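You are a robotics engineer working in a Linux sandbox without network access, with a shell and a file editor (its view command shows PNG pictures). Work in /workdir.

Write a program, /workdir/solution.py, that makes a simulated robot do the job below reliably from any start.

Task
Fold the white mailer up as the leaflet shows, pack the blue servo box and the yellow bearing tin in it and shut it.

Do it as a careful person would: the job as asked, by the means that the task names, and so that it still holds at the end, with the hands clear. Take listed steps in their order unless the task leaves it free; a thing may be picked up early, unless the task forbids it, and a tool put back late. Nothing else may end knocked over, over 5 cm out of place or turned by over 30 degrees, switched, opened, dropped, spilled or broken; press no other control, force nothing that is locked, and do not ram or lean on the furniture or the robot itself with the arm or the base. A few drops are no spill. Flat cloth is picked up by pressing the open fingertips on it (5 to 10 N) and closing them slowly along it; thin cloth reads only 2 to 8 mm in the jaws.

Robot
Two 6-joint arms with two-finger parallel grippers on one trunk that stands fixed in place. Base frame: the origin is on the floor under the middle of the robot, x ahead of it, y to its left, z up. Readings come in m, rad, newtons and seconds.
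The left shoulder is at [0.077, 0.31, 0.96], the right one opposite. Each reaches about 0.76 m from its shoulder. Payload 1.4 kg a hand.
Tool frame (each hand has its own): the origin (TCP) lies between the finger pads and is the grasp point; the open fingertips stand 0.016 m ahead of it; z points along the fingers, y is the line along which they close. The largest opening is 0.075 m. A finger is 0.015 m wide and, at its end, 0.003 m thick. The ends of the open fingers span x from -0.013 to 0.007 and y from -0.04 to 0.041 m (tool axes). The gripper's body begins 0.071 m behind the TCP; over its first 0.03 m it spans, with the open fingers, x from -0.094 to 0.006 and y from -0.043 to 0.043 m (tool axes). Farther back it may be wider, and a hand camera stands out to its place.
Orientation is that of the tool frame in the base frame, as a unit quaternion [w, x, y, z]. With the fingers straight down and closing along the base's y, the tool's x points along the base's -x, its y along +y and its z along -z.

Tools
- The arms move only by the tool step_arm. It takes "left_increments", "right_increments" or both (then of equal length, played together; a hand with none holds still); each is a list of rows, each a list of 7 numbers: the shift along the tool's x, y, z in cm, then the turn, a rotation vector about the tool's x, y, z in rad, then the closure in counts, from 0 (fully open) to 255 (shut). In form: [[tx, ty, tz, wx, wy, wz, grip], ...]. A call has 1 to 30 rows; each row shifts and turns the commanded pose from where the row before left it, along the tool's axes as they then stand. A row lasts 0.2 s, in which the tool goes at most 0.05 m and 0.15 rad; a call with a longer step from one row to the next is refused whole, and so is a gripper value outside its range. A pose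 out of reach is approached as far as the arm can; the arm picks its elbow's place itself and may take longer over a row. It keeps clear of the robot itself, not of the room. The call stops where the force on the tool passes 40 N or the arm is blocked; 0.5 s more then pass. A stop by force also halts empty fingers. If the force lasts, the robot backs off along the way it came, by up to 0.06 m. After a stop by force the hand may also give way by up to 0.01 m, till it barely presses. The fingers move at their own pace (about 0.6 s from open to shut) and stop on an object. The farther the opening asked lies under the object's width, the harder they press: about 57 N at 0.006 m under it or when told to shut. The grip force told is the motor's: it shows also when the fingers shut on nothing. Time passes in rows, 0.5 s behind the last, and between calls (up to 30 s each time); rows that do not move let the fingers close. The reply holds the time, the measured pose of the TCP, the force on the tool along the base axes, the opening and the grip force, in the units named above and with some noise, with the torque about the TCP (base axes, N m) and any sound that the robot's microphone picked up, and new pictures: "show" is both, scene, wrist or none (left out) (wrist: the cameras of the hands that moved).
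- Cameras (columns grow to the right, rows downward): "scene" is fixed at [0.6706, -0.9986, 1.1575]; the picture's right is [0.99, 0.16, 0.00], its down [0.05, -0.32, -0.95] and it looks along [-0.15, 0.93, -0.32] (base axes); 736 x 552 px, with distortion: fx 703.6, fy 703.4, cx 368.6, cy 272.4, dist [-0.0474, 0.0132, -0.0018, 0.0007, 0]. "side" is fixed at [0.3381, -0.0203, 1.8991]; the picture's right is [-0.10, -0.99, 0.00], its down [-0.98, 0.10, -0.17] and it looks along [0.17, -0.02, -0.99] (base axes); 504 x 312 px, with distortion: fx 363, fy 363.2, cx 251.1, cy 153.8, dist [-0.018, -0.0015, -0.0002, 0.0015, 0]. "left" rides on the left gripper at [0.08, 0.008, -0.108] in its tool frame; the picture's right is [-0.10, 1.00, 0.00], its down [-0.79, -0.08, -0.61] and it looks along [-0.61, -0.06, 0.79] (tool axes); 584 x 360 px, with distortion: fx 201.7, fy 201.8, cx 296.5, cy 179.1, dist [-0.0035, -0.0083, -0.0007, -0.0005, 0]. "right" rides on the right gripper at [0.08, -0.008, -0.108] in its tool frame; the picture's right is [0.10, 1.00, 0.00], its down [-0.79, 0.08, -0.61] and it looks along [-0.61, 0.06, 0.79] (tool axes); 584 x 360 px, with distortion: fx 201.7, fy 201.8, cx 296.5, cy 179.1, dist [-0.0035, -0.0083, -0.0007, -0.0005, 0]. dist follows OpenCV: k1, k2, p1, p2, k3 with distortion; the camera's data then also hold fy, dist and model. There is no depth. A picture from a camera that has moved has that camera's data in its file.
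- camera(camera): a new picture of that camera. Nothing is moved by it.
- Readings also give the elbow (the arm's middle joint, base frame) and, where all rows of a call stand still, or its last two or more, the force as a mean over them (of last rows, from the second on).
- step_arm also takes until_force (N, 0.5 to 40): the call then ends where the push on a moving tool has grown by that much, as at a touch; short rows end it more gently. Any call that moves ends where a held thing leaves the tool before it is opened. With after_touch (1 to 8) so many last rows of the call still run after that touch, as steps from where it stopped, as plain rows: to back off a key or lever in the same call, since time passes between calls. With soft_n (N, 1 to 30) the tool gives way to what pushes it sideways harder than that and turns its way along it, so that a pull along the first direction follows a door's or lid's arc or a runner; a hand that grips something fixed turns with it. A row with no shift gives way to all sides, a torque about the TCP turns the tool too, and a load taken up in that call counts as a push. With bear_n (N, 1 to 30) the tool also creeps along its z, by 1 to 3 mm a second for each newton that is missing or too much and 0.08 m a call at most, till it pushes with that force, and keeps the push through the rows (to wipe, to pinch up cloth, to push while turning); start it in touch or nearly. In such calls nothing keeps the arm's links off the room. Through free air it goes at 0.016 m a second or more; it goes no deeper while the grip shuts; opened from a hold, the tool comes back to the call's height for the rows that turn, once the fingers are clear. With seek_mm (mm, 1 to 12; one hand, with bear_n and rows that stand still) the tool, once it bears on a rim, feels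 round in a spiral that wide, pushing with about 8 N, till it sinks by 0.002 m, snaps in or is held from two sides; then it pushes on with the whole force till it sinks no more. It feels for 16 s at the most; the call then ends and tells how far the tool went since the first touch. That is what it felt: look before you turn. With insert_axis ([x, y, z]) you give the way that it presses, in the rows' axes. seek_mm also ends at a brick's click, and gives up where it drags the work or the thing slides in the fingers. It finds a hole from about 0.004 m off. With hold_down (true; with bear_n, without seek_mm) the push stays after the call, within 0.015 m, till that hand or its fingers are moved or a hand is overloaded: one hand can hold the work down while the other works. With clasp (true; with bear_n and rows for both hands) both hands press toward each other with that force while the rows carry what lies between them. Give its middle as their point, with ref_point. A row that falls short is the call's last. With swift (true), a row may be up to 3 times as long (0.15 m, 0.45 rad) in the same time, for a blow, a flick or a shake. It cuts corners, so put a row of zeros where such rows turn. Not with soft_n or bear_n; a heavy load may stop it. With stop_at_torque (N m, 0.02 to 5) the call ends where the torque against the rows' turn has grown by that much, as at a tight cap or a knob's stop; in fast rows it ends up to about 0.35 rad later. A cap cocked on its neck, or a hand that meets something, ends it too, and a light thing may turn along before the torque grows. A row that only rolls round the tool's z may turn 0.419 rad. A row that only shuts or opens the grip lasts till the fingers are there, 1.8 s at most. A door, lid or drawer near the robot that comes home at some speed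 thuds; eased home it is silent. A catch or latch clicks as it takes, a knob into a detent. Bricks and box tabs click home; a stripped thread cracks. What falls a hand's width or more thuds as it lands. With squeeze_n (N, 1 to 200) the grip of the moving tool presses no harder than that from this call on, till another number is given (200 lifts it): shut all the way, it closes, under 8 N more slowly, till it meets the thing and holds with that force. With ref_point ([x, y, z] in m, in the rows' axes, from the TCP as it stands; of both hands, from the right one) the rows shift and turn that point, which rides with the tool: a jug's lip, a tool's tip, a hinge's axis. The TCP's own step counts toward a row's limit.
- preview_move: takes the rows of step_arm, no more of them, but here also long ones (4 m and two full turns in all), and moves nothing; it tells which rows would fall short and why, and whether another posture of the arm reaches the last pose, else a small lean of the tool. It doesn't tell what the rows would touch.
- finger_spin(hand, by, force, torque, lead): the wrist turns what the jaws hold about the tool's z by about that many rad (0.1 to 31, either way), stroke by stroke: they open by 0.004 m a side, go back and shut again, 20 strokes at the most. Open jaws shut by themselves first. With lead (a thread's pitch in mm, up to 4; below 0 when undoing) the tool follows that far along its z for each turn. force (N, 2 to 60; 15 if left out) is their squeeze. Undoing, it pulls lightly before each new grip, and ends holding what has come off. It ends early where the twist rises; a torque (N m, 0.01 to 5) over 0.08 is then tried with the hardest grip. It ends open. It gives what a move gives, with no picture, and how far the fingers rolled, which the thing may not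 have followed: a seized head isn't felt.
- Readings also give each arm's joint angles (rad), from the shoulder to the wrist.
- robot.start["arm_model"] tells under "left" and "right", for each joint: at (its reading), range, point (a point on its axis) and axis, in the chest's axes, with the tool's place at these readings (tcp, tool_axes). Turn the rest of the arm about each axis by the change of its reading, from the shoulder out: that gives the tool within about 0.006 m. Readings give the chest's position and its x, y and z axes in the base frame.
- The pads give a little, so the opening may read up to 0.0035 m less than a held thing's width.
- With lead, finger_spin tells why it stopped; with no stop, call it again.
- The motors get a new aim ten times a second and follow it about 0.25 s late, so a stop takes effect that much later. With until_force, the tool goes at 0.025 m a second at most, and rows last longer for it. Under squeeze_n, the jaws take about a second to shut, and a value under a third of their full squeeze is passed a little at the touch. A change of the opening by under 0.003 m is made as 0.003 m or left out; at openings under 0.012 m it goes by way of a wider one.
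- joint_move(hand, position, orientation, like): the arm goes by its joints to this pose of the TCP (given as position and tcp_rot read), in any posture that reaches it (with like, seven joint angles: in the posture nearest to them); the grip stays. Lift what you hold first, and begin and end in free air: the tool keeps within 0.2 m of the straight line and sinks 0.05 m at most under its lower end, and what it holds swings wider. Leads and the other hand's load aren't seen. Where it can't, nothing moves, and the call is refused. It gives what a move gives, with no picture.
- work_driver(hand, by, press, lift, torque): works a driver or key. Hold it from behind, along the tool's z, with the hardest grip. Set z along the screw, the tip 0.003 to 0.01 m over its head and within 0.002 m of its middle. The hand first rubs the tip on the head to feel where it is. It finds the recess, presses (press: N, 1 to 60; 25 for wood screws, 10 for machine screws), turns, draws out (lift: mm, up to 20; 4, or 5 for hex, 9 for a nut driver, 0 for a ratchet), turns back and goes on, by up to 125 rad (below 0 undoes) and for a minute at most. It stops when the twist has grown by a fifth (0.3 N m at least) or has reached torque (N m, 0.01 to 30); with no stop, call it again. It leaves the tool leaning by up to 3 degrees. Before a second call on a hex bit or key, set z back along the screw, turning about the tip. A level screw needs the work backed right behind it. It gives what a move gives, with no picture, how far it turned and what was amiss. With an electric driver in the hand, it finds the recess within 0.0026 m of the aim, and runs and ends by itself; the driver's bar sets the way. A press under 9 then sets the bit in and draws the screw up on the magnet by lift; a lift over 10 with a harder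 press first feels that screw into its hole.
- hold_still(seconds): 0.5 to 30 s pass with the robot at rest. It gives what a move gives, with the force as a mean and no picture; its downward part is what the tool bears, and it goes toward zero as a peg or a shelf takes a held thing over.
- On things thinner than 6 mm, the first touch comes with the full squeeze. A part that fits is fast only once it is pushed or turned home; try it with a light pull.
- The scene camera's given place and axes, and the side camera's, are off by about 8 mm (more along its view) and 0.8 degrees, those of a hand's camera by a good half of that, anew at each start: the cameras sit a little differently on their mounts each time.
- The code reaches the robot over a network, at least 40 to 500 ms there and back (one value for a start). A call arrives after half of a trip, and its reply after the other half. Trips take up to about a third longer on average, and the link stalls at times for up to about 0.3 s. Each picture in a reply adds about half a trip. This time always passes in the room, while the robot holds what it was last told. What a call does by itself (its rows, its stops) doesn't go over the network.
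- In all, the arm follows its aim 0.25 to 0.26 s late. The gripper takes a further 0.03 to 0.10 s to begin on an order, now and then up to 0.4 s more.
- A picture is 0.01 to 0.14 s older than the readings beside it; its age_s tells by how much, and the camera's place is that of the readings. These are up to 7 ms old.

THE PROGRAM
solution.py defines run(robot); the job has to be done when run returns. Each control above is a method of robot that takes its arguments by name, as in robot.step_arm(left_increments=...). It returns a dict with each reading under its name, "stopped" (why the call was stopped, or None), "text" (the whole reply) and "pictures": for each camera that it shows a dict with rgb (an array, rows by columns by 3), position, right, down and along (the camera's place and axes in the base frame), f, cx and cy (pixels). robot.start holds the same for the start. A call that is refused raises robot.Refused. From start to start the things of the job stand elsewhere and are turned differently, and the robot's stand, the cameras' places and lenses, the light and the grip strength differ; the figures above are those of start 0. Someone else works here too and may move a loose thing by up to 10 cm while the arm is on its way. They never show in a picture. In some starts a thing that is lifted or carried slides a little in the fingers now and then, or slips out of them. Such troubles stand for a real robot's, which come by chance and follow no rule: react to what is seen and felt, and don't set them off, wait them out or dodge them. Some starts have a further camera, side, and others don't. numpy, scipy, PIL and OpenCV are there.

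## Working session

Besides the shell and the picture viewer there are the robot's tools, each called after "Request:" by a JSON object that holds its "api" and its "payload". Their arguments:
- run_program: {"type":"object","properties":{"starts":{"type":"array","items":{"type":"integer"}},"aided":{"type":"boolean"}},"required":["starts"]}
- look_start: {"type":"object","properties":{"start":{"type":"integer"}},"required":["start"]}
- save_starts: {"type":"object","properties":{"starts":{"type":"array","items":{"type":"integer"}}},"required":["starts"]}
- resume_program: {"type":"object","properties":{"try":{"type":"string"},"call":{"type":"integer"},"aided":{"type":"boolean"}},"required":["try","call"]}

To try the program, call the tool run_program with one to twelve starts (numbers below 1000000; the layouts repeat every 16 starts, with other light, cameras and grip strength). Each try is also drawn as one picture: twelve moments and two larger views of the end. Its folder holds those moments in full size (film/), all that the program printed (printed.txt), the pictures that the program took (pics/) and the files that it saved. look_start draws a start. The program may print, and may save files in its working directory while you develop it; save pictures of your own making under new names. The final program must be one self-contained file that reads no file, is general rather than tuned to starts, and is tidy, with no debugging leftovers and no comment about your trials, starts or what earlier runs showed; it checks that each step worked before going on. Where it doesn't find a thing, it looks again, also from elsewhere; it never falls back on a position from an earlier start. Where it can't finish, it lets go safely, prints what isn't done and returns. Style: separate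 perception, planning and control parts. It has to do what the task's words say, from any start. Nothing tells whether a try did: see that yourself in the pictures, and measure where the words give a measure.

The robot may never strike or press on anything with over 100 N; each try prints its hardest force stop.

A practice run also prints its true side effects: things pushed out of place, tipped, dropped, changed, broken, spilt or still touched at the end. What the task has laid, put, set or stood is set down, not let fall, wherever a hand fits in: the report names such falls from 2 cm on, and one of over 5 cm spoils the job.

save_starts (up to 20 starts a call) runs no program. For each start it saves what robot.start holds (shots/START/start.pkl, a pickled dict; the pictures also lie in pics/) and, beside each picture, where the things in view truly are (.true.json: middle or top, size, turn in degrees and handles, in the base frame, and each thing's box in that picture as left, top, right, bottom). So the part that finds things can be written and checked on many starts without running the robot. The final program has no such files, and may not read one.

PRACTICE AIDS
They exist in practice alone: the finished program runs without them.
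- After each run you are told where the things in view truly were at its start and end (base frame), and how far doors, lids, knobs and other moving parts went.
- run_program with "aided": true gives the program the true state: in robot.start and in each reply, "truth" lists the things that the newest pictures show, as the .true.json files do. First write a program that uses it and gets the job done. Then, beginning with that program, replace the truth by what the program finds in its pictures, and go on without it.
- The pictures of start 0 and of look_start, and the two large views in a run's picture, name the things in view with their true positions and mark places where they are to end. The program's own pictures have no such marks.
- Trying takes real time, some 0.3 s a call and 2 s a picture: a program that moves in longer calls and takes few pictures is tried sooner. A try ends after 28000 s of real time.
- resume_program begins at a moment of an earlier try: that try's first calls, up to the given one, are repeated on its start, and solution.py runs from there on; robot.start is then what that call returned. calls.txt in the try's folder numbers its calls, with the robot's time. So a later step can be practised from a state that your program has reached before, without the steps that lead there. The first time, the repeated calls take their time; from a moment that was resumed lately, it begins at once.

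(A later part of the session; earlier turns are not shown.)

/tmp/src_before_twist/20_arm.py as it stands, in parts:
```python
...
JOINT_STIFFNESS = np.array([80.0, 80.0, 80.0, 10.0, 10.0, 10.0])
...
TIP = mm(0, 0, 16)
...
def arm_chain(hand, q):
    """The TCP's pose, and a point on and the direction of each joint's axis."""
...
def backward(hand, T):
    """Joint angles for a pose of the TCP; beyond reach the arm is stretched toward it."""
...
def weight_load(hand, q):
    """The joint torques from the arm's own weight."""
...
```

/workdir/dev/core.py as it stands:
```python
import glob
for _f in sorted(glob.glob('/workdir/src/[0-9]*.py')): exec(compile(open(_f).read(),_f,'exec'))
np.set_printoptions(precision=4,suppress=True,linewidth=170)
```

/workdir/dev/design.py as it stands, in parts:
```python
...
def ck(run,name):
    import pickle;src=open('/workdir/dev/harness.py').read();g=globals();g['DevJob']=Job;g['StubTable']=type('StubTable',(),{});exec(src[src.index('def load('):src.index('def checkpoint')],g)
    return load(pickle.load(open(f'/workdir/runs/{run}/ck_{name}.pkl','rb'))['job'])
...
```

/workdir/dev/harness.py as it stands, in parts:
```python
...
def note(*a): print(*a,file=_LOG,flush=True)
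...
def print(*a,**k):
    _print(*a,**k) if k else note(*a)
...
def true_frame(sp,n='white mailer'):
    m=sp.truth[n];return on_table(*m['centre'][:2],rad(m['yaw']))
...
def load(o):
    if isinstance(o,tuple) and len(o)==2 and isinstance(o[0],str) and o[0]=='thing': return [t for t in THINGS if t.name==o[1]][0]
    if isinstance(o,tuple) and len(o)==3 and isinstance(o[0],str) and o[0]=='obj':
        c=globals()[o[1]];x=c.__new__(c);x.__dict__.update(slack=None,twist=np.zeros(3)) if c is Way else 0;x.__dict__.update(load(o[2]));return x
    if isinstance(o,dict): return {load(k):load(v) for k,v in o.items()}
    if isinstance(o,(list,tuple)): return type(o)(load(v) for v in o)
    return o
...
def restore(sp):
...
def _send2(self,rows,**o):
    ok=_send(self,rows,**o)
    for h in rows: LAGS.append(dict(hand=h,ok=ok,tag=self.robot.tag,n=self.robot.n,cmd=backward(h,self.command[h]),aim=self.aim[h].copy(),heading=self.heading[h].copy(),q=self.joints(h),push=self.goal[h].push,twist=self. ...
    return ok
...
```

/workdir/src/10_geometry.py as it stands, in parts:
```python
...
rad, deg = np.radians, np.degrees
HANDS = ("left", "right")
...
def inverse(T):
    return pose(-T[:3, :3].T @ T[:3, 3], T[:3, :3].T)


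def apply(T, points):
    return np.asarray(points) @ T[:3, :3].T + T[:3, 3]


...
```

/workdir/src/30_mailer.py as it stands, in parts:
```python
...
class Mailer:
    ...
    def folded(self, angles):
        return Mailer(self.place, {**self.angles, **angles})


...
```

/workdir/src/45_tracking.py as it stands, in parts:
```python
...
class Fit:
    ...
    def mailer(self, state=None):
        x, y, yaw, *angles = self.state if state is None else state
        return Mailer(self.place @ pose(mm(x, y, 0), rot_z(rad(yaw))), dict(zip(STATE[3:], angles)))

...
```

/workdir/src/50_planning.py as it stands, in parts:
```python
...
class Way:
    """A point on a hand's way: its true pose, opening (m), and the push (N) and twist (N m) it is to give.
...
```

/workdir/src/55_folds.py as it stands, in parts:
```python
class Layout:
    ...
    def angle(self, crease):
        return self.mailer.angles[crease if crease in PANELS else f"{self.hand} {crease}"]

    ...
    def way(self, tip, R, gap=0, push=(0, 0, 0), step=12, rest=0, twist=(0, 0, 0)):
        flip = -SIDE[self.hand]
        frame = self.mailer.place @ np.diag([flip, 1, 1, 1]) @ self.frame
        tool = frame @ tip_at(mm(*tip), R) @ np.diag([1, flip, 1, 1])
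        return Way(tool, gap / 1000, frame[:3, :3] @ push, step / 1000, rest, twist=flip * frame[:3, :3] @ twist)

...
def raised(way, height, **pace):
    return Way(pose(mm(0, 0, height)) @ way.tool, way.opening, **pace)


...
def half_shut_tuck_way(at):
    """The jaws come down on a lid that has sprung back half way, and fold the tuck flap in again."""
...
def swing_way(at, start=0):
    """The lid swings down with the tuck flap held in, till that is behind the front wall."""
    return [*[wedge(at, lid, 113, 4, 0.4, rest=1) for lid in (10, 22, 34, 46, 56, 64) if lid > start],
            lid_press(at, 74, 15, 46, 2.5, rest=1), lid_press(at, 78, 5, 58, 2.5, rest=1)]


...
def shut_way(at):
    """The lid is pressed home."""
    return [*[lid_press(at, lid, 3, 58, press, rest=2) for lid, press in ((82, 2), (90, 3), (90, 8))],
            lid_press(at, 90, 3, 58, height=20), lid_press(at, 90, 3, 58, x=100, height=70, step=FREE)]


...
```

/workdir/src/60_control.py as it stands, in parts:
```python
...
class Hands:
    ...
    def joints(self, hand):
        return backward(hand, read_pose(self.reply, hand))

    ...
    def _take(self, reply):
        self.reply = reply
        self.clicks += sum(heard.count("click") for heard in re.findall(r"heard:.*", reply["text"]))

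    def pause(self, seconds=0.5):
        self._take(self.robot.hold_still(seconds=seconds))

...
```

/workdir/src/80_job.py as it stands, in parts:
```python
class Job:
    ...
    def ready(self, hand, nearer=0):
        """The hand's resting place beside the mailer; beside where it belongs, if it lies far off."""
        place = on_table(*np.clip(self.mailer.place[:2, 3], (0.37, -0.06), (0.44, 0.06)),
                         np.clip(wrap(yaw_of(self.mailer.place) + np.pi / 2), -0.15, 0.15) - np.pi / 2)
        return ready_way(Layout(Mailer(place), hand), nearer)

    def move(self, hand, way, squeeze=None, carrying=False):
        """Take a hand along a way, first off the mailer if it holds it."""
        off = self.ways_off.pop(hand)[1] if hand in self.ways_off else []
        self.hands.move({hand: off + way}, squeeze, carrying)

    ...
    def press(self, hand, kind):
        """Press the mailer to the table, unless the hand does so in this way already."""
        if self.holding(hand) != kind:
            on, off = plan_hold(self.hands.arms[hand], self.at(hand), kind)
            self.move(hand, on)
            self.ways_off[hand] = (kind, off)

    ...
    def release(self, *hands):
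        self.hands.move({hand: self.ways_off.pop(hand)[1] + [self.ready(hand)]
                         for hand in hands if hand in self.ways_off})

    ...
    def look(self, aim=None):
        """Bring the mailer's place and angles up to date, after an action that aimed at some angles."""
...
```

```bash
cd /workdir/dev; cat > t10.py <<'EOF'
from core import *
import pickle,glob
np.set_printoptions(precision=2,suppress=True,linewidth=170)
def jac(h,q):
    T,p,a=arm_chain(h,q);return np.cross(a,apply(T,TIP)-p).T
for d in sorted(glob.glob('../runs/126_*')):
    L=pickle.load(open(d+'/lags.pkl','rb'))
    for h in HANDS:
        R=[l for l in L if l['hand']==h and l['ok'] and not np.any(l['push']) and not np.any(l['twist']) and l['n']>47 and np.abs(l['last'][-1,:3]).sum()<0.02 and np.linalg.norm(l['lack'])<0.02]
        lag=np.array([l['cmd']-l['q'] for l in R]);H=np.array([l['heading'] for l in R]);W=np.array([weight_load(h,l['q']) for l in R]);J=np.array([jac(h,l['q']) for l in R])
        fr=R[-1]['friction'];out=[]
        rms=lambda e:np.sqrt((np.einsum('nij,nj->ni',J,e)**2).mean(0))*1000
        out.append(rms(lag-fr*H));co=[]
        for cols in (lambda j:[H[:,j]],lambda j:[H[:,j],np.ones(len(R))],lambda j:[H[:,j],np.ones(len(R)),W[:,j],H[:,j]*abs(W[:,j])]):
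            e=np.zeros_like(lag);c=[]
            for j in range(6):
                A=np.column_stack(cols(j));x=np.linalg.lstsq(A,lag[:,j],rcond=None)[0];e[:,j]=lag[:,j]-A@x;c.append(x)
            out.append(rms(e));co.append(np.array(c))
        print(d[-2:],h[0],len(R),*[o.round(1) for o in out],'fr',deg(fr)[:5],'fit',deg(co[1][:5,0]),'bias',deg(co[1][:5,1]))
EOF
python3 t10.py
```

```text
29 l 47 [1.8 1.5 1.9] [1.5 1.5 1.8] [0.8 1.4 1.1] [0.9 0.9 0.9] fr [0.21 0.6  0.44 0.33 0.33] fit [0.16 0.6  0.25 0.19 0.27] bias [ 0.02  0.08 -0.49  0.34 -0.03]
29 r 34 [2.  2.6 2. ] [1.5 2.4 1.4] [1.2 1.8 0.7] [1.2 1.1 0.8] fr [0.22 0.61 0.36 0.28 0.36] fit [ 0.24  0.45  0.27 -0.01  0.39] bias [ 0.12 -0.09 -0.15 -0.13 -0.45]
30 l 43 [2.5 1.3 1.5] [2.4 1.3 1.5] [2.  1.1 1.3] [2.1 1.1 1.2] fr [0.24 0.62 0.17 0.16 0.33] fit [0.18 0.47 0.13 0.17 0.17] bias [ 0.03  0.1  -0.41  0.16 -0.04]
30 r 39 [2.4 2.3 2. ] [2.3 2.2 2. ] [1.2 1.6 1.1] [1.2 1.4 0.8] fr [0.2  0.63 0.38 0.32 0.34] fit [0.16 0.56 0.39 0.2  0.29] bias [ 0.09  0.07 -0.41 -0.02 -0.18]
31 l 37 [0.9 2.1 1.2] [1.1 2.  1.2] [1.1 1.9 1.1] [1.  1.5 1.1] fr [0.2  0.65 0.37 0.3  0.32] fit [0.08 0.55 0.28 0.06 0.31] bias [-0.   -0.11  0.16 -0.19 -0.16]
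31 r 36 [1.3 1.6 1.8] [1.1 1.8 1.6] [1.  1.7 1.2] [1.  1.  1.1] fr [0.21 0.67 0.42 0.3  0.38] fit [0.24 0.46 0.26 0.25 0.34] bias [ 0.03  0.02 -0.28  0.29 -0.08]
32 l 36 [1.1 1.9 1.9] [1.2 1.9 2. ] [1.1 1.6 1.9] [1.4 1.6 1.9] fr [0.23 0.65 0.37 0.33 0.37] fit [0.19 0.6  0.29 0.2  0.36] bias [ 0.18 -0.24  0.21 -0.24  0.14]
32 r 31 [2.4 1.9 3.2] [1.9 2.2 2. ] [1.8 1.7 1.8] [1.6 1.6 1.3] fr [0.23 0.74 0.36 0.24 0.39] fit [0.27 0.44 0.38 0.01 0.45] bias [-0.13 -0.24  0.09 -0.17 -0.48]
33 l 41 [2.2 1.7 2.4] [2.1 1.7 2.5] [1.3 1.4 1.2] [1.4 1.3 1. ] fr [0.25 0.66 0.53 0.32 0.39] fit [0.26 0.51 0.4  0.31 0.17] bias [ 0.05  0.11 -0.63  0.47 -0.21]
33 r 38 [1.2 1.7 2.2] [1.1 1.6 2. ] [0.7 1.1 0.9] [0.8 1.1 0.9] fr [0.25 0.7  0.43 0.33 0.31] fit [0.2  0.56 0.36 0.17 0.24] bias [ 0.13 -0.08 -0.29  0.19 -0.07]
34 l 41 [1.3 1.6 1.3] [1.2 1.4 1. ] [1.  1.2 0.9] [1.3 1.2 1. ] fr [0.26 0.7  0.36 0.24 0.39] fit [ 0.17  0.57  0.19 -0.01  0.36] bias [ 0.09 -0.11  0.26 -0.44 -0.01]
34 r 40 [1.1 2.  2.2] [1.3 2.  2. ] [0.8 1.9 1. ] [1.  1.5 1.1] fr [0.21 0.63 0.35 0.2  0.29] fit [0.15 0.55 0.38 0.24 0.26] bias [-0.13 -0.01 -0.36  0.38 -0.27]
```

```bash
cd /workdir/dev; cat > t11.py <<'EOF'
from core import *
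import pickle,glob
np.set_printoptions(precision=2,suppress=True,linewidth=170)
def jac(h,q):
    T,p,a=arm_chain(h,q);return np.cross(a,apply(T,TIP)-p).T
h='right'
L=pickle.load(open('../runs/126_start30/lags.pkl','rb'))
R=[l for l in L if l['hand']==h and l['ok'] and not np.any(l['push']) and not np.any(l['twist']) and np.abs(l['last'][-1,:3]).sum()<0.02 and np.linalg.norm(l['lack'])<0.02]
F=lambda l,j:[l['heading'][j],1,weight_load(h,l['q'])[j]]
co=[np.linalg.lstsq(np.array([F(l,j) for l in R]),np.array([(l['cmd']-l['q'])[j] for l in R]),rcond=1e-4)[0] for j in range(6)]
print(len(R),deg(np.array(co)).T)
for l in pickle.load(open('../runs/130_start30/lags.pkl','rb')):
    if l['hand']==h and l['n']<390:
        lag=l['cmd']-l['q'];pr=np.array([np.dot(F(l,j),co[j]) for j in range(6)])
        print(l['n'],'hd',l['heading'].round(1),'aim-q',deg(l['aim']-l['q']),'lack',(l['lack']*1000).round(),'with fit',(jac(h,l['q'])@(lag-pr)*1000).round(),'W',weight_load(h,l['q']).round(1))
EOF
python3 t11.py
```

```text
47 [[ 0.16  0.62  0.35  0.17  0.31  0.26]
 [ 0.05  0.44 -0.66 -0.   -0.08  0.34]
 [ 0.   -0.05  0.08 -0.32 -0.18 -0.  ]]
369 hd [ 1.   1.  -1.   1.   1.   0.1] aim-q [-0.03  0.63 -0.71  0.77 -1.66 -1.01] lack [1. 3. 2.] with fit [-2.  3.  1.] W [ 0.   8.6  4.4 -0.1  0.4 -0. ]
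375 hd [-1.  1. -1.  1.  1.  1.] aim-q [-0.21  0.66 -0.73  0.79 -1.41 -1.2 ] lack [1. 2. 2.] with fit [-1.  0.  0.] W [ 0.   9.   4.6 -0.1  0.4 -0. ]
377 hd [ 1.  1.  1.  1. -1. -1.] aim-q [-0.1   0.64 -0.95  1.93 -1.63 -2.27] lack [0. 3. 4.] with fit [-2.  2.  3.] W [ 0.   8.7  4.2 -0.3  0.5  0. ]
379 hd [ 1. -1.  1. -1. -1.  1.] aim-q [-0.14 -0.13 -0.71  1.24 -1.86 -1.07] lack [-1.  3.  8.] with fit [-2.  1.  6.] W [0.  8.9 4.7 0.3 0.6 0. ]
381 hd [ 1.  1.  1. -1. -1.  1.] aim-q [-0.16  0.11 -0.73  1.31 -1.75 -0.95] lack [-1.  2.  6.] with fit [-3.  1.  4.] W [0.  9.  4.6 0.3 0.6 0. ]
383 hd [ 1. -1.  1. -1.  1.  1.] aim-q [ 0.06 -0.41  0.08  0.08 -1.03 -0.1 ] lack [-2.  2.  4.] with fit [-4.  1.  3.] W [0.  7.5 4.5 0.6 0.5 0. ]
385 hd [ 1. -1.  1. -1.  1. -1.] aim-q [-0.09 -0.65  0.33 -1.22 -1.04  0.72] lack [1. 2. 6.] with fit [ 1. -0.  3.] W [0.  6.9 4.3 0.8 0.4 0. ]
387 hd [ 1. -1.  1. -1.  1. -1.] aim-q [-0.11 -0.57 -0.19 -1.03 -1.07  0.53] lack [4. 3. 8.] with fit [ 8. -1.  5.] W [0.  6.7 4.1 0.9 0.4 0. ]
389 hd [ 1. -1.  1. -1.  1. -1.] aim-q [-0.03 -0.6   0.18 -2.24 -0.93  0.7 ] lack [5. 4. 9.] with fit [15. -1.  8.] W [0.  6.6 4.1 1.  0.4 0. ]
```

```bash
cd /workdir/dev; cat >> t11.py <<'EOF'
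for run,lo in (('126_start30',325),('129_start30',336)):
  print(run)
  for l in pickle.load(open(f'../runs/{run}/lags.pkl','rb')):
    if l['hand']==h and l['n']>lo: print(l['n'],l['ok'],'hd',l['heading'].round(1),'aim-q',deg(l['aim']-l['q']),'lack',(l['lack']*1000).round(),'aim',deg(l['aim']).round())
EOF
python3 t11.py | tail -36; sed -n 336,347p ../runs/126_start30/calls.txt | tr '\n' ' '
```

```text
381 hd [ 1.  1.  1. -1. -1.  1.] aim-q [-0.16  0.11 -0.73  1.31 -1.75 -0.95] lack [-1.  2.  6.] with fit [-3.  1.  4.] W [0.  9.  4.6 0.3 0.6 0. ]
383 hd [ 1. -1.  1. -1.  1.  1.] aim-q [ 0.06 -0.41  0.08  0.08 -1.03 -0.1 ] lack [-2.  2.  4.] with fit [-4.  1.  3.] W [0.  7.5 4.5 0.6 0.5 0. ]
385 hd [ 1. -1.  1. -1.  1. -1.] aim-q [-0.09 -0.65  0.33 -1.22 -1.04  0.72] lack [1. 2. 6.] with fit [ 1. -0.  3.] W [0.  6.9 4.3 0.8 0.4 0. ]
387 hd [ 1. -1.  1. -1.  1. -1.] aim-q [-0.11 -0.57 -0.19 -1.03 -1.07  0.53] lack [4. 3. 8.] with fit [ 8. -1.  5.] W [0.  6.7 4.1 0.9 0.4 0. ]
389 hd [ 1. -1.  1. -1.  1. -1.] aim-q [-0.03 -0.6   0.18 -2.24 -0.93  0.7 ] lack [5. 4. 9.] with fit [15. -1.  8.] W [0.  6.6 4.1 1.  0.4 0. ]
126_start30
326 True hd [ 1. -1.  1. -1. -1.  1.] aim-q [ 0.11 -0.2  -0.34 -0.35 -0.42  0.75] lack [3. 1. 4.] aim [ 2. 52. 85. 45. 29. 88.]
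327 True hd [ 1.  -1.   1.  -1.  -0.5  1. ] aim-q [ 0.26 -0.35 -0.57 -0.51  0.06  1.13] lack [4. 3. 4.] aim [  6.  43. 102.  31.  29.  95.]
328 True hd [-1.   1.  -1.   1.   0.7  0.3] aim-q [ 0.15 -0.01 -0.46 -0.83 -0.24  1.17] lack [4. 2. 3.] aim [ 13.  43. 103.  17.  30. 110.]
330 True hd [-1.   1.  -1.   1.   0.7  0.3] aim-q [ 0.19 -0.27 -0.06 -0.31 -0.4   0.58] lack [1. 2. 4.] aim [ 13.  43. 103.  17.  30. 110.]
331 True hd [-1.   1.  -1.   1.   0.7  0.3] aim-q [ 0.34 -0.24 -0.11 -0.85 -0.26  1.11] lack [2. 3. 4.] aim [ 13.  43. 103.  17.  30. 110.]
332 True hd [ 1. -1.  1. -1.  1. -1.] aim-q [ 0.15  0.04 -0.73  0.3  -0.14  1.1 ] lack [3. 2. 3.] aim [  1.  27. 101.  53.  47.  -2.]
333 True hd [ 1. -1.  1. -1.  1. -1.] aim-q [ 0.13  0.01 -0.73  0.27 -0.14  0.98] lack [3. 1. 3.] aim [  1.  27. 101.  53.  47.  -2.]
337 True hd [ 0.4  1.  -1.   1.  -1.   1. ] aim-q [-0.02  1.01 -1.7   0.26 -0.26  0.35] lack [ 4.  1. -0.] aim [ 17.  44.  61.  66.  28. -64.]
338 True hd [ 1.  1.  1. -1. -1.  1.] aim-q [ 0.28  0.12 -0.92  0.29  0.69 -0.41] lack [ 2.  0. -2.] aim [ 17.  53.  61.  72.  26. -65.]
339 True hd [ 1.  1.  1. -1. -1.  1.] aim-q [ 0.28  0.29 -1.19  0.18  1.03  0.11] lack [ 3.  0. -2.] aim [ 17.  53.  61.  72.  26. -65.]
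342 False hd [0. 0. 0. 0. 0. 0.] aim-q [0. 0. 0. 0. 0. 0.] lack [-0.  0.  1.] aim [ 19.  29. 102.  31.  28. -61.]
343 True hd [-1.  1. -1.  1. -1.  1.] aim-q [-0.13  0.08  0.28  1.1  -0.9   0.94] lack [-7. -1. -3.] aim [ 22.  20. 132.  -5.  34. -57.]
344 True hd [-1.  1. -1.  1. -1.  1.] aim-q [-0.13  0.08  0.28  1.1  -0.9   0.94] lack [-7. -1. -3.] aim [ 22.  20. 132.  -5.  34. -57.]
346 True hd [-1. -1. -1.  1. -1. -1.] aim-q [-0.18 -0.05  0.07 -0.42 -1.92  0.31] lack [-0.  3.  5.] aim [ 12.  13. 126.  25.  30. -74.]
347 True hd [-1.  1. -1.  1.  1.  1.] aim-q [-0.11  0.38 -0.2   0.46 -1.82 -1.16] lack [-0.  3.  2.] aim [-0. 31. 96. 57. 48. -5.]
129_start30
338 True hd [ 0.4  1.  -1.   1.  -1.   1. ] aim-q [-0.04  0.99 -1.79  0.37 -0.09  0.21] lack [5. 0. 0.] aim [ 17.  45.  61.  67.  28. -65.]
339 False hd [0. 0. 0. 0. 0. 0.] aim-q [0. 0. 0. 0. 0. 0.] lack [0. 1. 3.] aim [ 17.  52.  62.  73.  23. -65.]
340 True hd [ 1.   1.  -1.   0.3  1.   1. ] aim-q [-0.25 -0.25  0.76 -0.51 -0.86 -0.64] lack [-1.  0. -3.] aim [ 17.  53.  61.  73.  26. -65.]
341 True hd [ 1.   1.  -0.8  0.4  1.   0.9] aim-q [-0.05 -0.19  0.85 -0.6  -0.6  -0.98] lack [-0.  0. -3.] aim [ 17.  53.  61.  73.  26. -65.]
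345 True hd [ 1. -1.  1. -1.  1.  1.] aim-q [-0.13 -0.56  0.91 -1.67 -0.38  0.06] lack [ 2. -0. -1.] aim [ 18.  40.  82.  52.  28. -63.]
347 True hd [ 1. -1.  1. -1.  1.  1.] aim-q [-0.07 -0.11  0.14 -0.89 -0.23  0.08] lack [ 3. -0. -1.] aim [ 19.  29. 103.  30.  30. -61.]
349 True hd [ 1. -1.  1. -1.  1.  1.] aim-q [-0.01 -0.05 -0.15 -0.66 -0.18  0.54] lack [3. 0. 1.] aim [ 21.  21. 120.   9.  34. -61.]
351 True hd [ 1. -1.  1. -1.  1. -1.] aim-q [ 0.18 -0.51  0.39 -1.35  0.18  1.46] lack [2. 1. 2.] aim [ 23.  17. 134. -13.  37. -61.]
353 True hd [ 1.  1.  1. -1.  1. -1.] aim-q [ 0.18 -0.81  0.15 -0.66  0.15  1.86] lack [2. 1. 5.] aim [ 24.  17. 144. -33.  41. -63.]
355 True hd [ 1.  1.  1. -1.  1. -1.] aim-q [ 0.33 -1.26  0.42 -0.46  0.31  2.27] lack [1. 1. 6.] aim [ 26.  23. 152. -54.  44. -65.]
357 True hd [-1. -1. -1.  1. -1.  1.] aim-q [-0.   -0.66  0.64  0.43 -0.22  3.11] lack [-7. -2. -1.] aim [ 24.  18. 142. -26.  38. -60.]
359 True hd [-1.  1. -1.  1. -1.  1.] aim-q [ 0.23 -0.43  1.21  0.82 -0.26  2.6 ] lack [-13.  -2.  -4.] aim [ 22.  20. 132.  -5.  34. -58.]
362 True hd [-1. -1. -1.  1. -1. -1.] aim-q [-0.14 -0.37 -0.16 -0.2  -1.64  1.22] lack [0. 3. 6.] aim [ 12.  13. 126.  25.  30. -74.]
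363 True hd [-1.  1. -1.  1.  1.  1.] aim-q [-0.26 -0.04  0.12  0.6  -1.46 -0.31] lack [-2.  2.  3.] aim [-0. 31. 96. 57. 48. -6.]
336 1141.0 s camera 337 1155.8 s step_arm 338 1160.6 s step_arm 339 1161.5 s step_arm 340 1167.4 s step_arm 341 1171.2 s step_arm 342 1174.1 s step_arm 343 1180.7 s step_arm 344 1181.5 s step_arm 345 1184.9 s step_arm 346 1188.7 s step_arm 347 1196.5 s step_arm 
```

```bash
cd /workdir/dev; python3 - <<'EOF'
s=open('harness.py').read()
s=s.replace("last=np.array(rows[h][-3:])))","last=np.array(rows[h][-3:]),wrench=np.r_[self.reply[h+'_contact_force'],self.reply[h+'_torque']]))")
open('harness.py','w').write(s)
EOF
cat > x.py <<'EOF'
CFG.update(verbose=True)
def main(sp):
    job,name=restore(sp);CFG['job']=job;self=job;H=job.hands;h='right'
    def rec(tag):
        q=H.joints(h);r=H.reply;w=np.r_[r[h+'_contact_force'],r[h+'_torque']]
        T,p,a=arm_chain(h,q);tau=np.cross(a,T[:3,3]-p)@w[:3]+a@w[3:]
        note(tag,'cmd-q',np.round(deg(backward(h,H.command[h])-q),2),'wr',np.round(-deg(tau/JOINT_STIFFNESS),2),'hd',H.heading[h].round(0))
    H.pause(0.5);rec('before');note(H.reply['text'])
    x,y,z,w=Rotation.from_matrix(H.command[h][:3,:3]).as_quat()
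    H._take(sp.joint_move(hand=h,position=list(map(float,H.command[h][:3,3])),orientation=[float(v) for v in(w,x,y,z)]));rec('synced');note(H.reply['text'][:900])
    H.pause(0.5);rec('pause')
    self.mailer=self.mailer.folded({"lid":47,"tuck flap":60,"left lid wing":103})
    at=self.at('right');way=half_shut_tuck_way(at)
    CFG['verbose']=False
    for p in [way[0],way[1],self.ready(h),raised(self.ready(h),-30),self.ready(h,75)]:
        H.move({h:Way(p.tool,rest=2)});rec('move');H.pause(0.5);rec('pause')
    H.move({h:self.ready(h)})
    CFG['verbose']=True
    self.look({"lid":47,"tuck flap":60,"left lid wing":103})
    at=self.at('right')
    self.press("left", "on the rim")
    for p in half_shut_tuck_way(at)+swing_way(at,at.angle('lid')+4):
        CFG['goal']=np.round(apply(inverse(H.W@true_frame(sp))@p.tool,TIP)*1000).astype(int)
        self.move(h,[p],10);rec('   ')
    self.release("left")
    self.move("right", shut_way(at));rec('end')
    self.look({"lid": 90, "tuck flap": 88});rec('end')
EOF
./mk dev/x.py
```

```text
(no output)
```

Request:
{"api": "resume_program", "payload": {"try": "126_start30", "call": 351, "aided": true}}

```text
start 30: the program ran to its end; ended at 1269 s after 40 calls; force stops 0; side effects: none; picture: runs/131_start30/film.png
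truly, at the start (base frame, m): white mailer middle [0.395, -0.116, 0.741], turned -108.0 degrees; blue servo box middle [0.403, 0.227, 0.75], turned 86.0 degrees; white mailer inside top [0.399, -0.117, 0.743], turned -108.0 degrees; yellow bearing tin middle [0.445, -0.33, 0.748], turned -106.0 degrees; white mailer left front ear middle [0.351, 0.025, 0.741], turned to -0.0 degrees (shut 90.0, open 0.0); white mailer left wall top middle [0.444, 0.037, 0.741], turned to 0.0 degrees (shut 90.0, open 0.0); white mailer left outer wall middle [0.434, 0.006, 0.741], turned to -0.0 degrees (shut 90.0, open 0.0); white mailer left inner wall middle [0.454, 0.068, 0.741], turned to 0.0 degrees (shut 90.0, open 0.0); white mailer right outer wall middle [0.355, -0.237, 0.741], turned to -0.0 degrees (shut 90.0, open 0.0); white mailer front wall middle [0.313, -0.089, 0.741], turned to 0.0 degrees (shut 90.0, open 0.0); white mailer right wall top middle [0.345, -0.269, 0.741], turned to 0.0 degrees (shut 90.0, open 0.0); white mailer right front ear middle [0.277, -0.203, 0.741], turned to -0.0 degrees (shut 90.0, open 0.0); white mailer right inner wall middle [0.335, -0.299, 0.741], turned to 0.0 degrees (shut 90.0, open 0.0); white mailer right back ear middle [0.438, -0.256, 0.741], turned to 0.0 degrees (shut 90.0, open 0.0); white mailer left back ear middle [0.512, -0.028, 0.741], turned to 0.0 degrees (shut 90.0, open 0.0); white mailer back wall middle [0.477, -0.142, 0.741], turned to -0.0 degrees (shut 90.0, open 0.0)
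truly, at the end (base frame, m): white mailer middle [0.396, 0.009, 0.741], turned -85.0 degrees; white mailer left wall top middle [0.387, 0.104, 0.8], turned to 92.8 degrees (shut 90.0, open 0.0); white mailer right wall top middle [0.404, -0.086, 0.801], turned to 84.7 degrees (shut 90.0, open 0.0); white mailer left outer wall middle [0.387, 0.107, 0.771], turned to 89.5 degrees (shut 90.0, open 0.0); white mailer right outer wall middle [0.405, -0.089, 0.771], turned to 89.5 degrees (shut 90.0, open 0.0); white mailer right inner wall middle [0.404, -0.082, 0.772], turned to 94.6 degrees (shut 90.0, open 0.0); white mailer left inner wall middle [0.387, 0.1, 0.771], turned to 86.5 degrees (shut 90.0, open 0.0); white mailer left lid wing middle [0.389, 0.091, 0.777], turned to 103.2 degrees (shut 90.0, open 0.0); white mailer lid middle [0.396, 0.009, 0.798], turned to 91.4 degrees (shut 90.0, open 0.0); white mailer front wall middle [0.339, 0.004, 0.771], turned to 89.4 degrees (shut 90.0, open 0.0); white mailer back wall middle [0.451, 0.014, 0.771], turned to 91.0 degrees (shut 90.0, open 0.0)
truly, parts that move: white mailer left front ear turns from 90 (shut) to 0 (open) degrees: -0 at the start, -0 to -0 on the way, -0 at the end; white mailer left wall top turns from 90 (shut) to 0 (open) degrees: 0 at the start, 0 to 94 on the way, 92.8 at the end; white mailer left outer wall turns from 90 (shut) to 0 (open) degrees: -0 at the start, -0 to 90.5 on the way, 89.5 at the end; white mailer left inner wall turns from 90 (shut) to 0 (open) degrees: 0 at the start, 0 to 86.7 on the way, 86.5 at the end; white mailer right outer wall turns from 90 (shut) to 0 (open) degrees: -0 at the start, -0 to 89.6 on the way, 89.5 at the end; white mailer front wall turns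 from 90 (shut) to 0 (open) degrees: 0 at the start, 0 to 90.9 on the way, 89.4 at the end; white mailer right wall top turns from 90 (shut) to 0 (open) degrees: 0 at the start, 0 to 84.7 on the way, 84.7 at the end; white mailer right front ear turns from 90 (shut) to 0 (open) degrees: -0 at the start, -0 to -0 on the way, -0 at the end
```

```bash
cd /workdir/dev; sed 's/  */ /g;s/\[ /[/g' ../runs/131_start30/log.txt | grep -v "^left_\|^chest\|^left joints"| cut -c1-220
```

```text
resumed /workdir/runs/129_start30/ck_closed.pkl 0.028
before cmd-q [-0.26 1.03 -0.59 0.93 -1.47 -0.99] wr [-0.13 -0.03 -0.21 -1.24 0.4 -0.02] hd [-1. 1. -1. 1. 1. 1.]
time_s: 1198.4
right_position: [0.3923, -0.1963, 0.8907]
right_tcp_rot: [-0.01, -0.022, 0.937, 0.348]
right_contact_force: [-1.1, 0.2, 0.1]
right_mean force: [-0.92, 0.15, -0.07]
right_torque: [0.04, -0.01, 0.0]
right_gripper_width: 0.0
right_gripper_force: 38.3
right_joint angles: [-0.007, 0.529, 0.0, 1.681, 0.984, 0.86, -0.073]
right_elbow: [0.2129, -0.301, 1.1881]
synced cmd-q [-0.26 0.42 -0.14 -0.1 -0.65 -0.27] wr [-0.8 -0.02 -1.01 -6.49 1.62 -0.44] hd [-1. 1. -1. 1. 1. 1.]
time_s: 1199.2
right_position: [0.3905, -0.1949, 0.891]
right_tcp_rot: [-0.017, -0.024, 0.934, 0.355]
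right_contact_force: [-5.4, 1.6, 1.1]
right_torque: [0.01, 0.0, 0.02]
right_gripper_width: 0.0
right_gripper_force: 38.7
right_joint angles: [-0.005, 0.539, 0.0, 1.67, 1.004, 0.846, -0.086]
right_elbow: [0.2161, -0.3011, 1.187]
pause cmd-q [-0.18 0.35 -0. -0.23 -0.65 -0.17] wr [-0.45 -0.04 -0.68 -4.22 0.41 -0.5 ] hd [-1. 1. -1. 1. 1. 1.]
move cmd-q [-0.22 0.54 -0.38 0.16 0.48 -0.18] wr [-0.41 -0.17 -0.68 -3.92 0.27 -0.1 ] hd [-1. 1. -1. 1. 1. -1.]
pause cmd-q [-0.21 0.66 -0.55 0.34 0.48 -0.23] wr [-0.46 -0.18 -0.67 -3.72 0.45 -0.19] hd [-1. 1. -1. 1. 1. -1.]
move cmd-q [0.23 0.41 0.02 0.27 -0.47 -0.39] wr [0.15 0.05 0.14 0.69 -0.3 0.17] hd [1. 1. 1. 1. -1. -1.]
pause cmd-q [0.22 0.42 0.01 0.29 -0.47 -0.42] wr [-0.05 0.1 -0.07 -1.19 0.14 -0.4 ] hd [1. 1. 1. 1. -1. -1.]
move cmd-q [-0.13 -0.64 0.25 -0.1 0.46 -0.02] wr [0.36 -0.09 0.36 2.67 -0.56 0.11] hd [-1. -1. 1. -1. 1. 1.]
pause cmd-q [-0.13 -0.64 0.25 -0.1 0.46 -0.02] wr [0.09 -0.02 0.25 1.76 0.17 0.07] hd [-1. -1. 1. -1. 1. 1.]
move cmd-q [-0.15 0.43 0.15 -0.12 0.44 0.1 ] wr [-0.39 0.07 -0.33 -2.58 1.48 -0.4 ] hd [-1. 1. 1. -1. 1. 1.]
pause cmd-q [-0.15 0.43 0.15 -0.12 0.44 0.1 ] wr [-0.28 0.12 -0.4 -3.33 1.2 -0.3 ] hd [-1. 1. 1. -1. 1. 1.]
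move cmd-q [0.11 -0.82 0.43 -0.24 0.34 0.22] wr [0.25 -0.03 0.75 5.27 -0.63 0.17] hd [1. -1. 1. -1. 1. 1.]
pause cmd-q [0.13 -0.82 0.42 -0.25 0.34 0.24] wr [0.44 0.02 0.58 3.75 -0.98 0.23] hd [1. -1. 1. -1. 1. 1.]
 383 gather l[-190 -23 139] w0/16 F0 r[192 -19 140] w0/39 F3 @395,10,-85
LOOK 387 [0] q0.43 @404,-9,-88 ERR LIW:87>98
 388 press l[-92 -19 66] w0/16 F23 @395,10,-85
 389 main r[199 -1 170] w0/39 F0 g[200 1 170] @395,10,-85
 cmd-q [-0.27 0.69 -0.5 0.15 0.47 0.28] wr [-0.14 0.04 0.04 0.19 0.57 0.29] hd [-1. 1. -1. 1. 1. 1.]
 390 main r[130 -20 163] w66/0 F3 g[130 -20 161] @395,9,-85
 cmd-q [0.33 -0.19 0.65 -0.29 -0.53 -0.21] wr [0.5 0.3 0.68 2.78 0.04 0.61] hd [1. -0. 1. 1. -1. -1.]
 391 main r[24 -22 151] w66/0 F2 g[24 -21 151] @395,9,-85
 cmd-q [0.11 -0.43 -0.06 -0.02 -0.36 -0.08] wr [0.26 -0.22 0.17 1.55 -1.12 0.28] hd [1. -1. 1. -1. -1. 1.]
 392 main r[24 -24 135] w66/0 F1 g[24 -21 136] @395,9,-85
 cmd-q [0.1 0.72 -0.16 -0.23 -0.25 0.01] wr [-0.25 -0.07 -0.3 -1.62 0.43 -0.42] hd [1. 1. 1. -1. -1. 1.]
 393 main r[24 -37 117] w60/0 F2 g[24 -38 115] L=52 @395,9,-85
 cmd-q [0.32 -0.48 0.38 0.01 0.74 0.09] wr [0.52 0.29 0.56 2.12 -0.94 0.5 ] hd [1. -1. 1. -1. 1. 1.]
 394 main r[24 -39 104] w57/0 F1 g[24 -37 103] L=59 TF=71 @395,9,-85
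 cmd-q [0.16 -0.36 0.53 -1.08 1.35 -0.58] wr [0.21 0.12 0.27 0.75 -0.19 -0.14] hd [1. -1. 1. -1. 1. -1.]
 395 main r[25 -35 100] w53/1 F1 g[24 -32 100] TF=84 @395,9,-85
 cmd-q [0.17 -0.44 0.3 -1.62 2.43 -0.68] wr [-0.13 -0.09 0.12 0.07 0.54 -0.47] hd [1. -1. 1. -1. 1. -1.]
 396 main r[25 -30 98] w49/1 F2 g[24 -26 101] TF=98 @395,9,-85
 cmd-q [-0.45 0.16 -0.17 -2.11 1.98 -1.27] wr [-0.19 0.4 0.2 0.37 1.83 -0.53] hd [1. -0. 1. -1. 1. -1.]
 397 main r[26 -24 97] w43/1 F4 g[24 -22 100] TF=113 @395,9,-85
 cmd-q [-0.49 0.66 -0.44 -2.77 3.06 -1.37] wr [-0.33 0.33 -0.35 -1.25 3.08 -1.03] hd [1. 1. 1. -1. 1. -1.]
 398 main r[25 -27 90] w40/2 F3 g[24 -26 95] L=64 @395,9,-85
 cmd-q [-0.59 0.75 0.13 -0.68 3.1 -1.03] wr [-0.29 0.66 0.49 1.95 2.36 -0.42] hd [1. 1. 1. -1. 1. -1.]
 399 main r[26 -32 79] w40/1 F3 g[24 -30 84] L=72 @396,9,-85
 cmd-q [-0.42 0.69 0.32 -1.8 3.61 -0.68] wr [-0.42 0.47 0.18 1.22 2.56 -0.67] hd [1. 1. 1. -1. 1. -1.]
 400 main r[24 -37 82] w46/0 F3 g[24 -41 80] L=75 TF=101 @396,9,-85
 cmd-q [-0.3 1.39 0.07 3.36 -0.04 0.61] wr [-0.43 0.68 0.56 2.52 1.92 0.59] hd [-1. 1. -1. 1. -1. 1.]
 401 main r[26 -47 76] w58/1 F3 g[24 -50 78] L=82 TF=96 @396,9,-85
 cmd-q [-0.2 1.26 -0.09 2.33 0.02 0.72] wr [-0.32 0.62 0.09 0.44 2.46 0.1 ] hd [-1. 1. -1. 1. -1. 1.]
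 402 release l[-191 -26 136] w0/16 F3 @396,9,-85
 403 main r[100 -52 132] w58/0 F3 L=91 TF=88 @396,9,-85
end cmd-q [-0.15 -0.66 -0.1 -0.62 -0.72 0.06] wr [-0.27 -0.59 -0.52 -0.94 -1.08 -0.22] hd [-1. -1. -1. 1. -1. -1.]
 404 gather l[-191 -26 137] w0/16 F2 r[189 -26 140] w0/32 F4 @396,9,-85
LOOK 408 [1] q0.38 L=90 TF=87 @405,-8,-87 ERR LIW:86>98
end cmd-q [-0.1 0.52 -0.44 0.22 0.41 0.34] wr [-0.52 -0.19 -0.75 -3.85 0.54 -0.03] hd [-1. 1. -1. 1. 1. 1.]
END FW=89 BW=91 L=91 TF=88 LFE=90 LBE=90 LLW=103 LOW=90 LWT=93 LIW=86 RFE=90 RBE=90 RLW=103 ROW=90 RWT=85 RIW=95 @396,9,-85 calls 408 real 106 from 03:59:05
```

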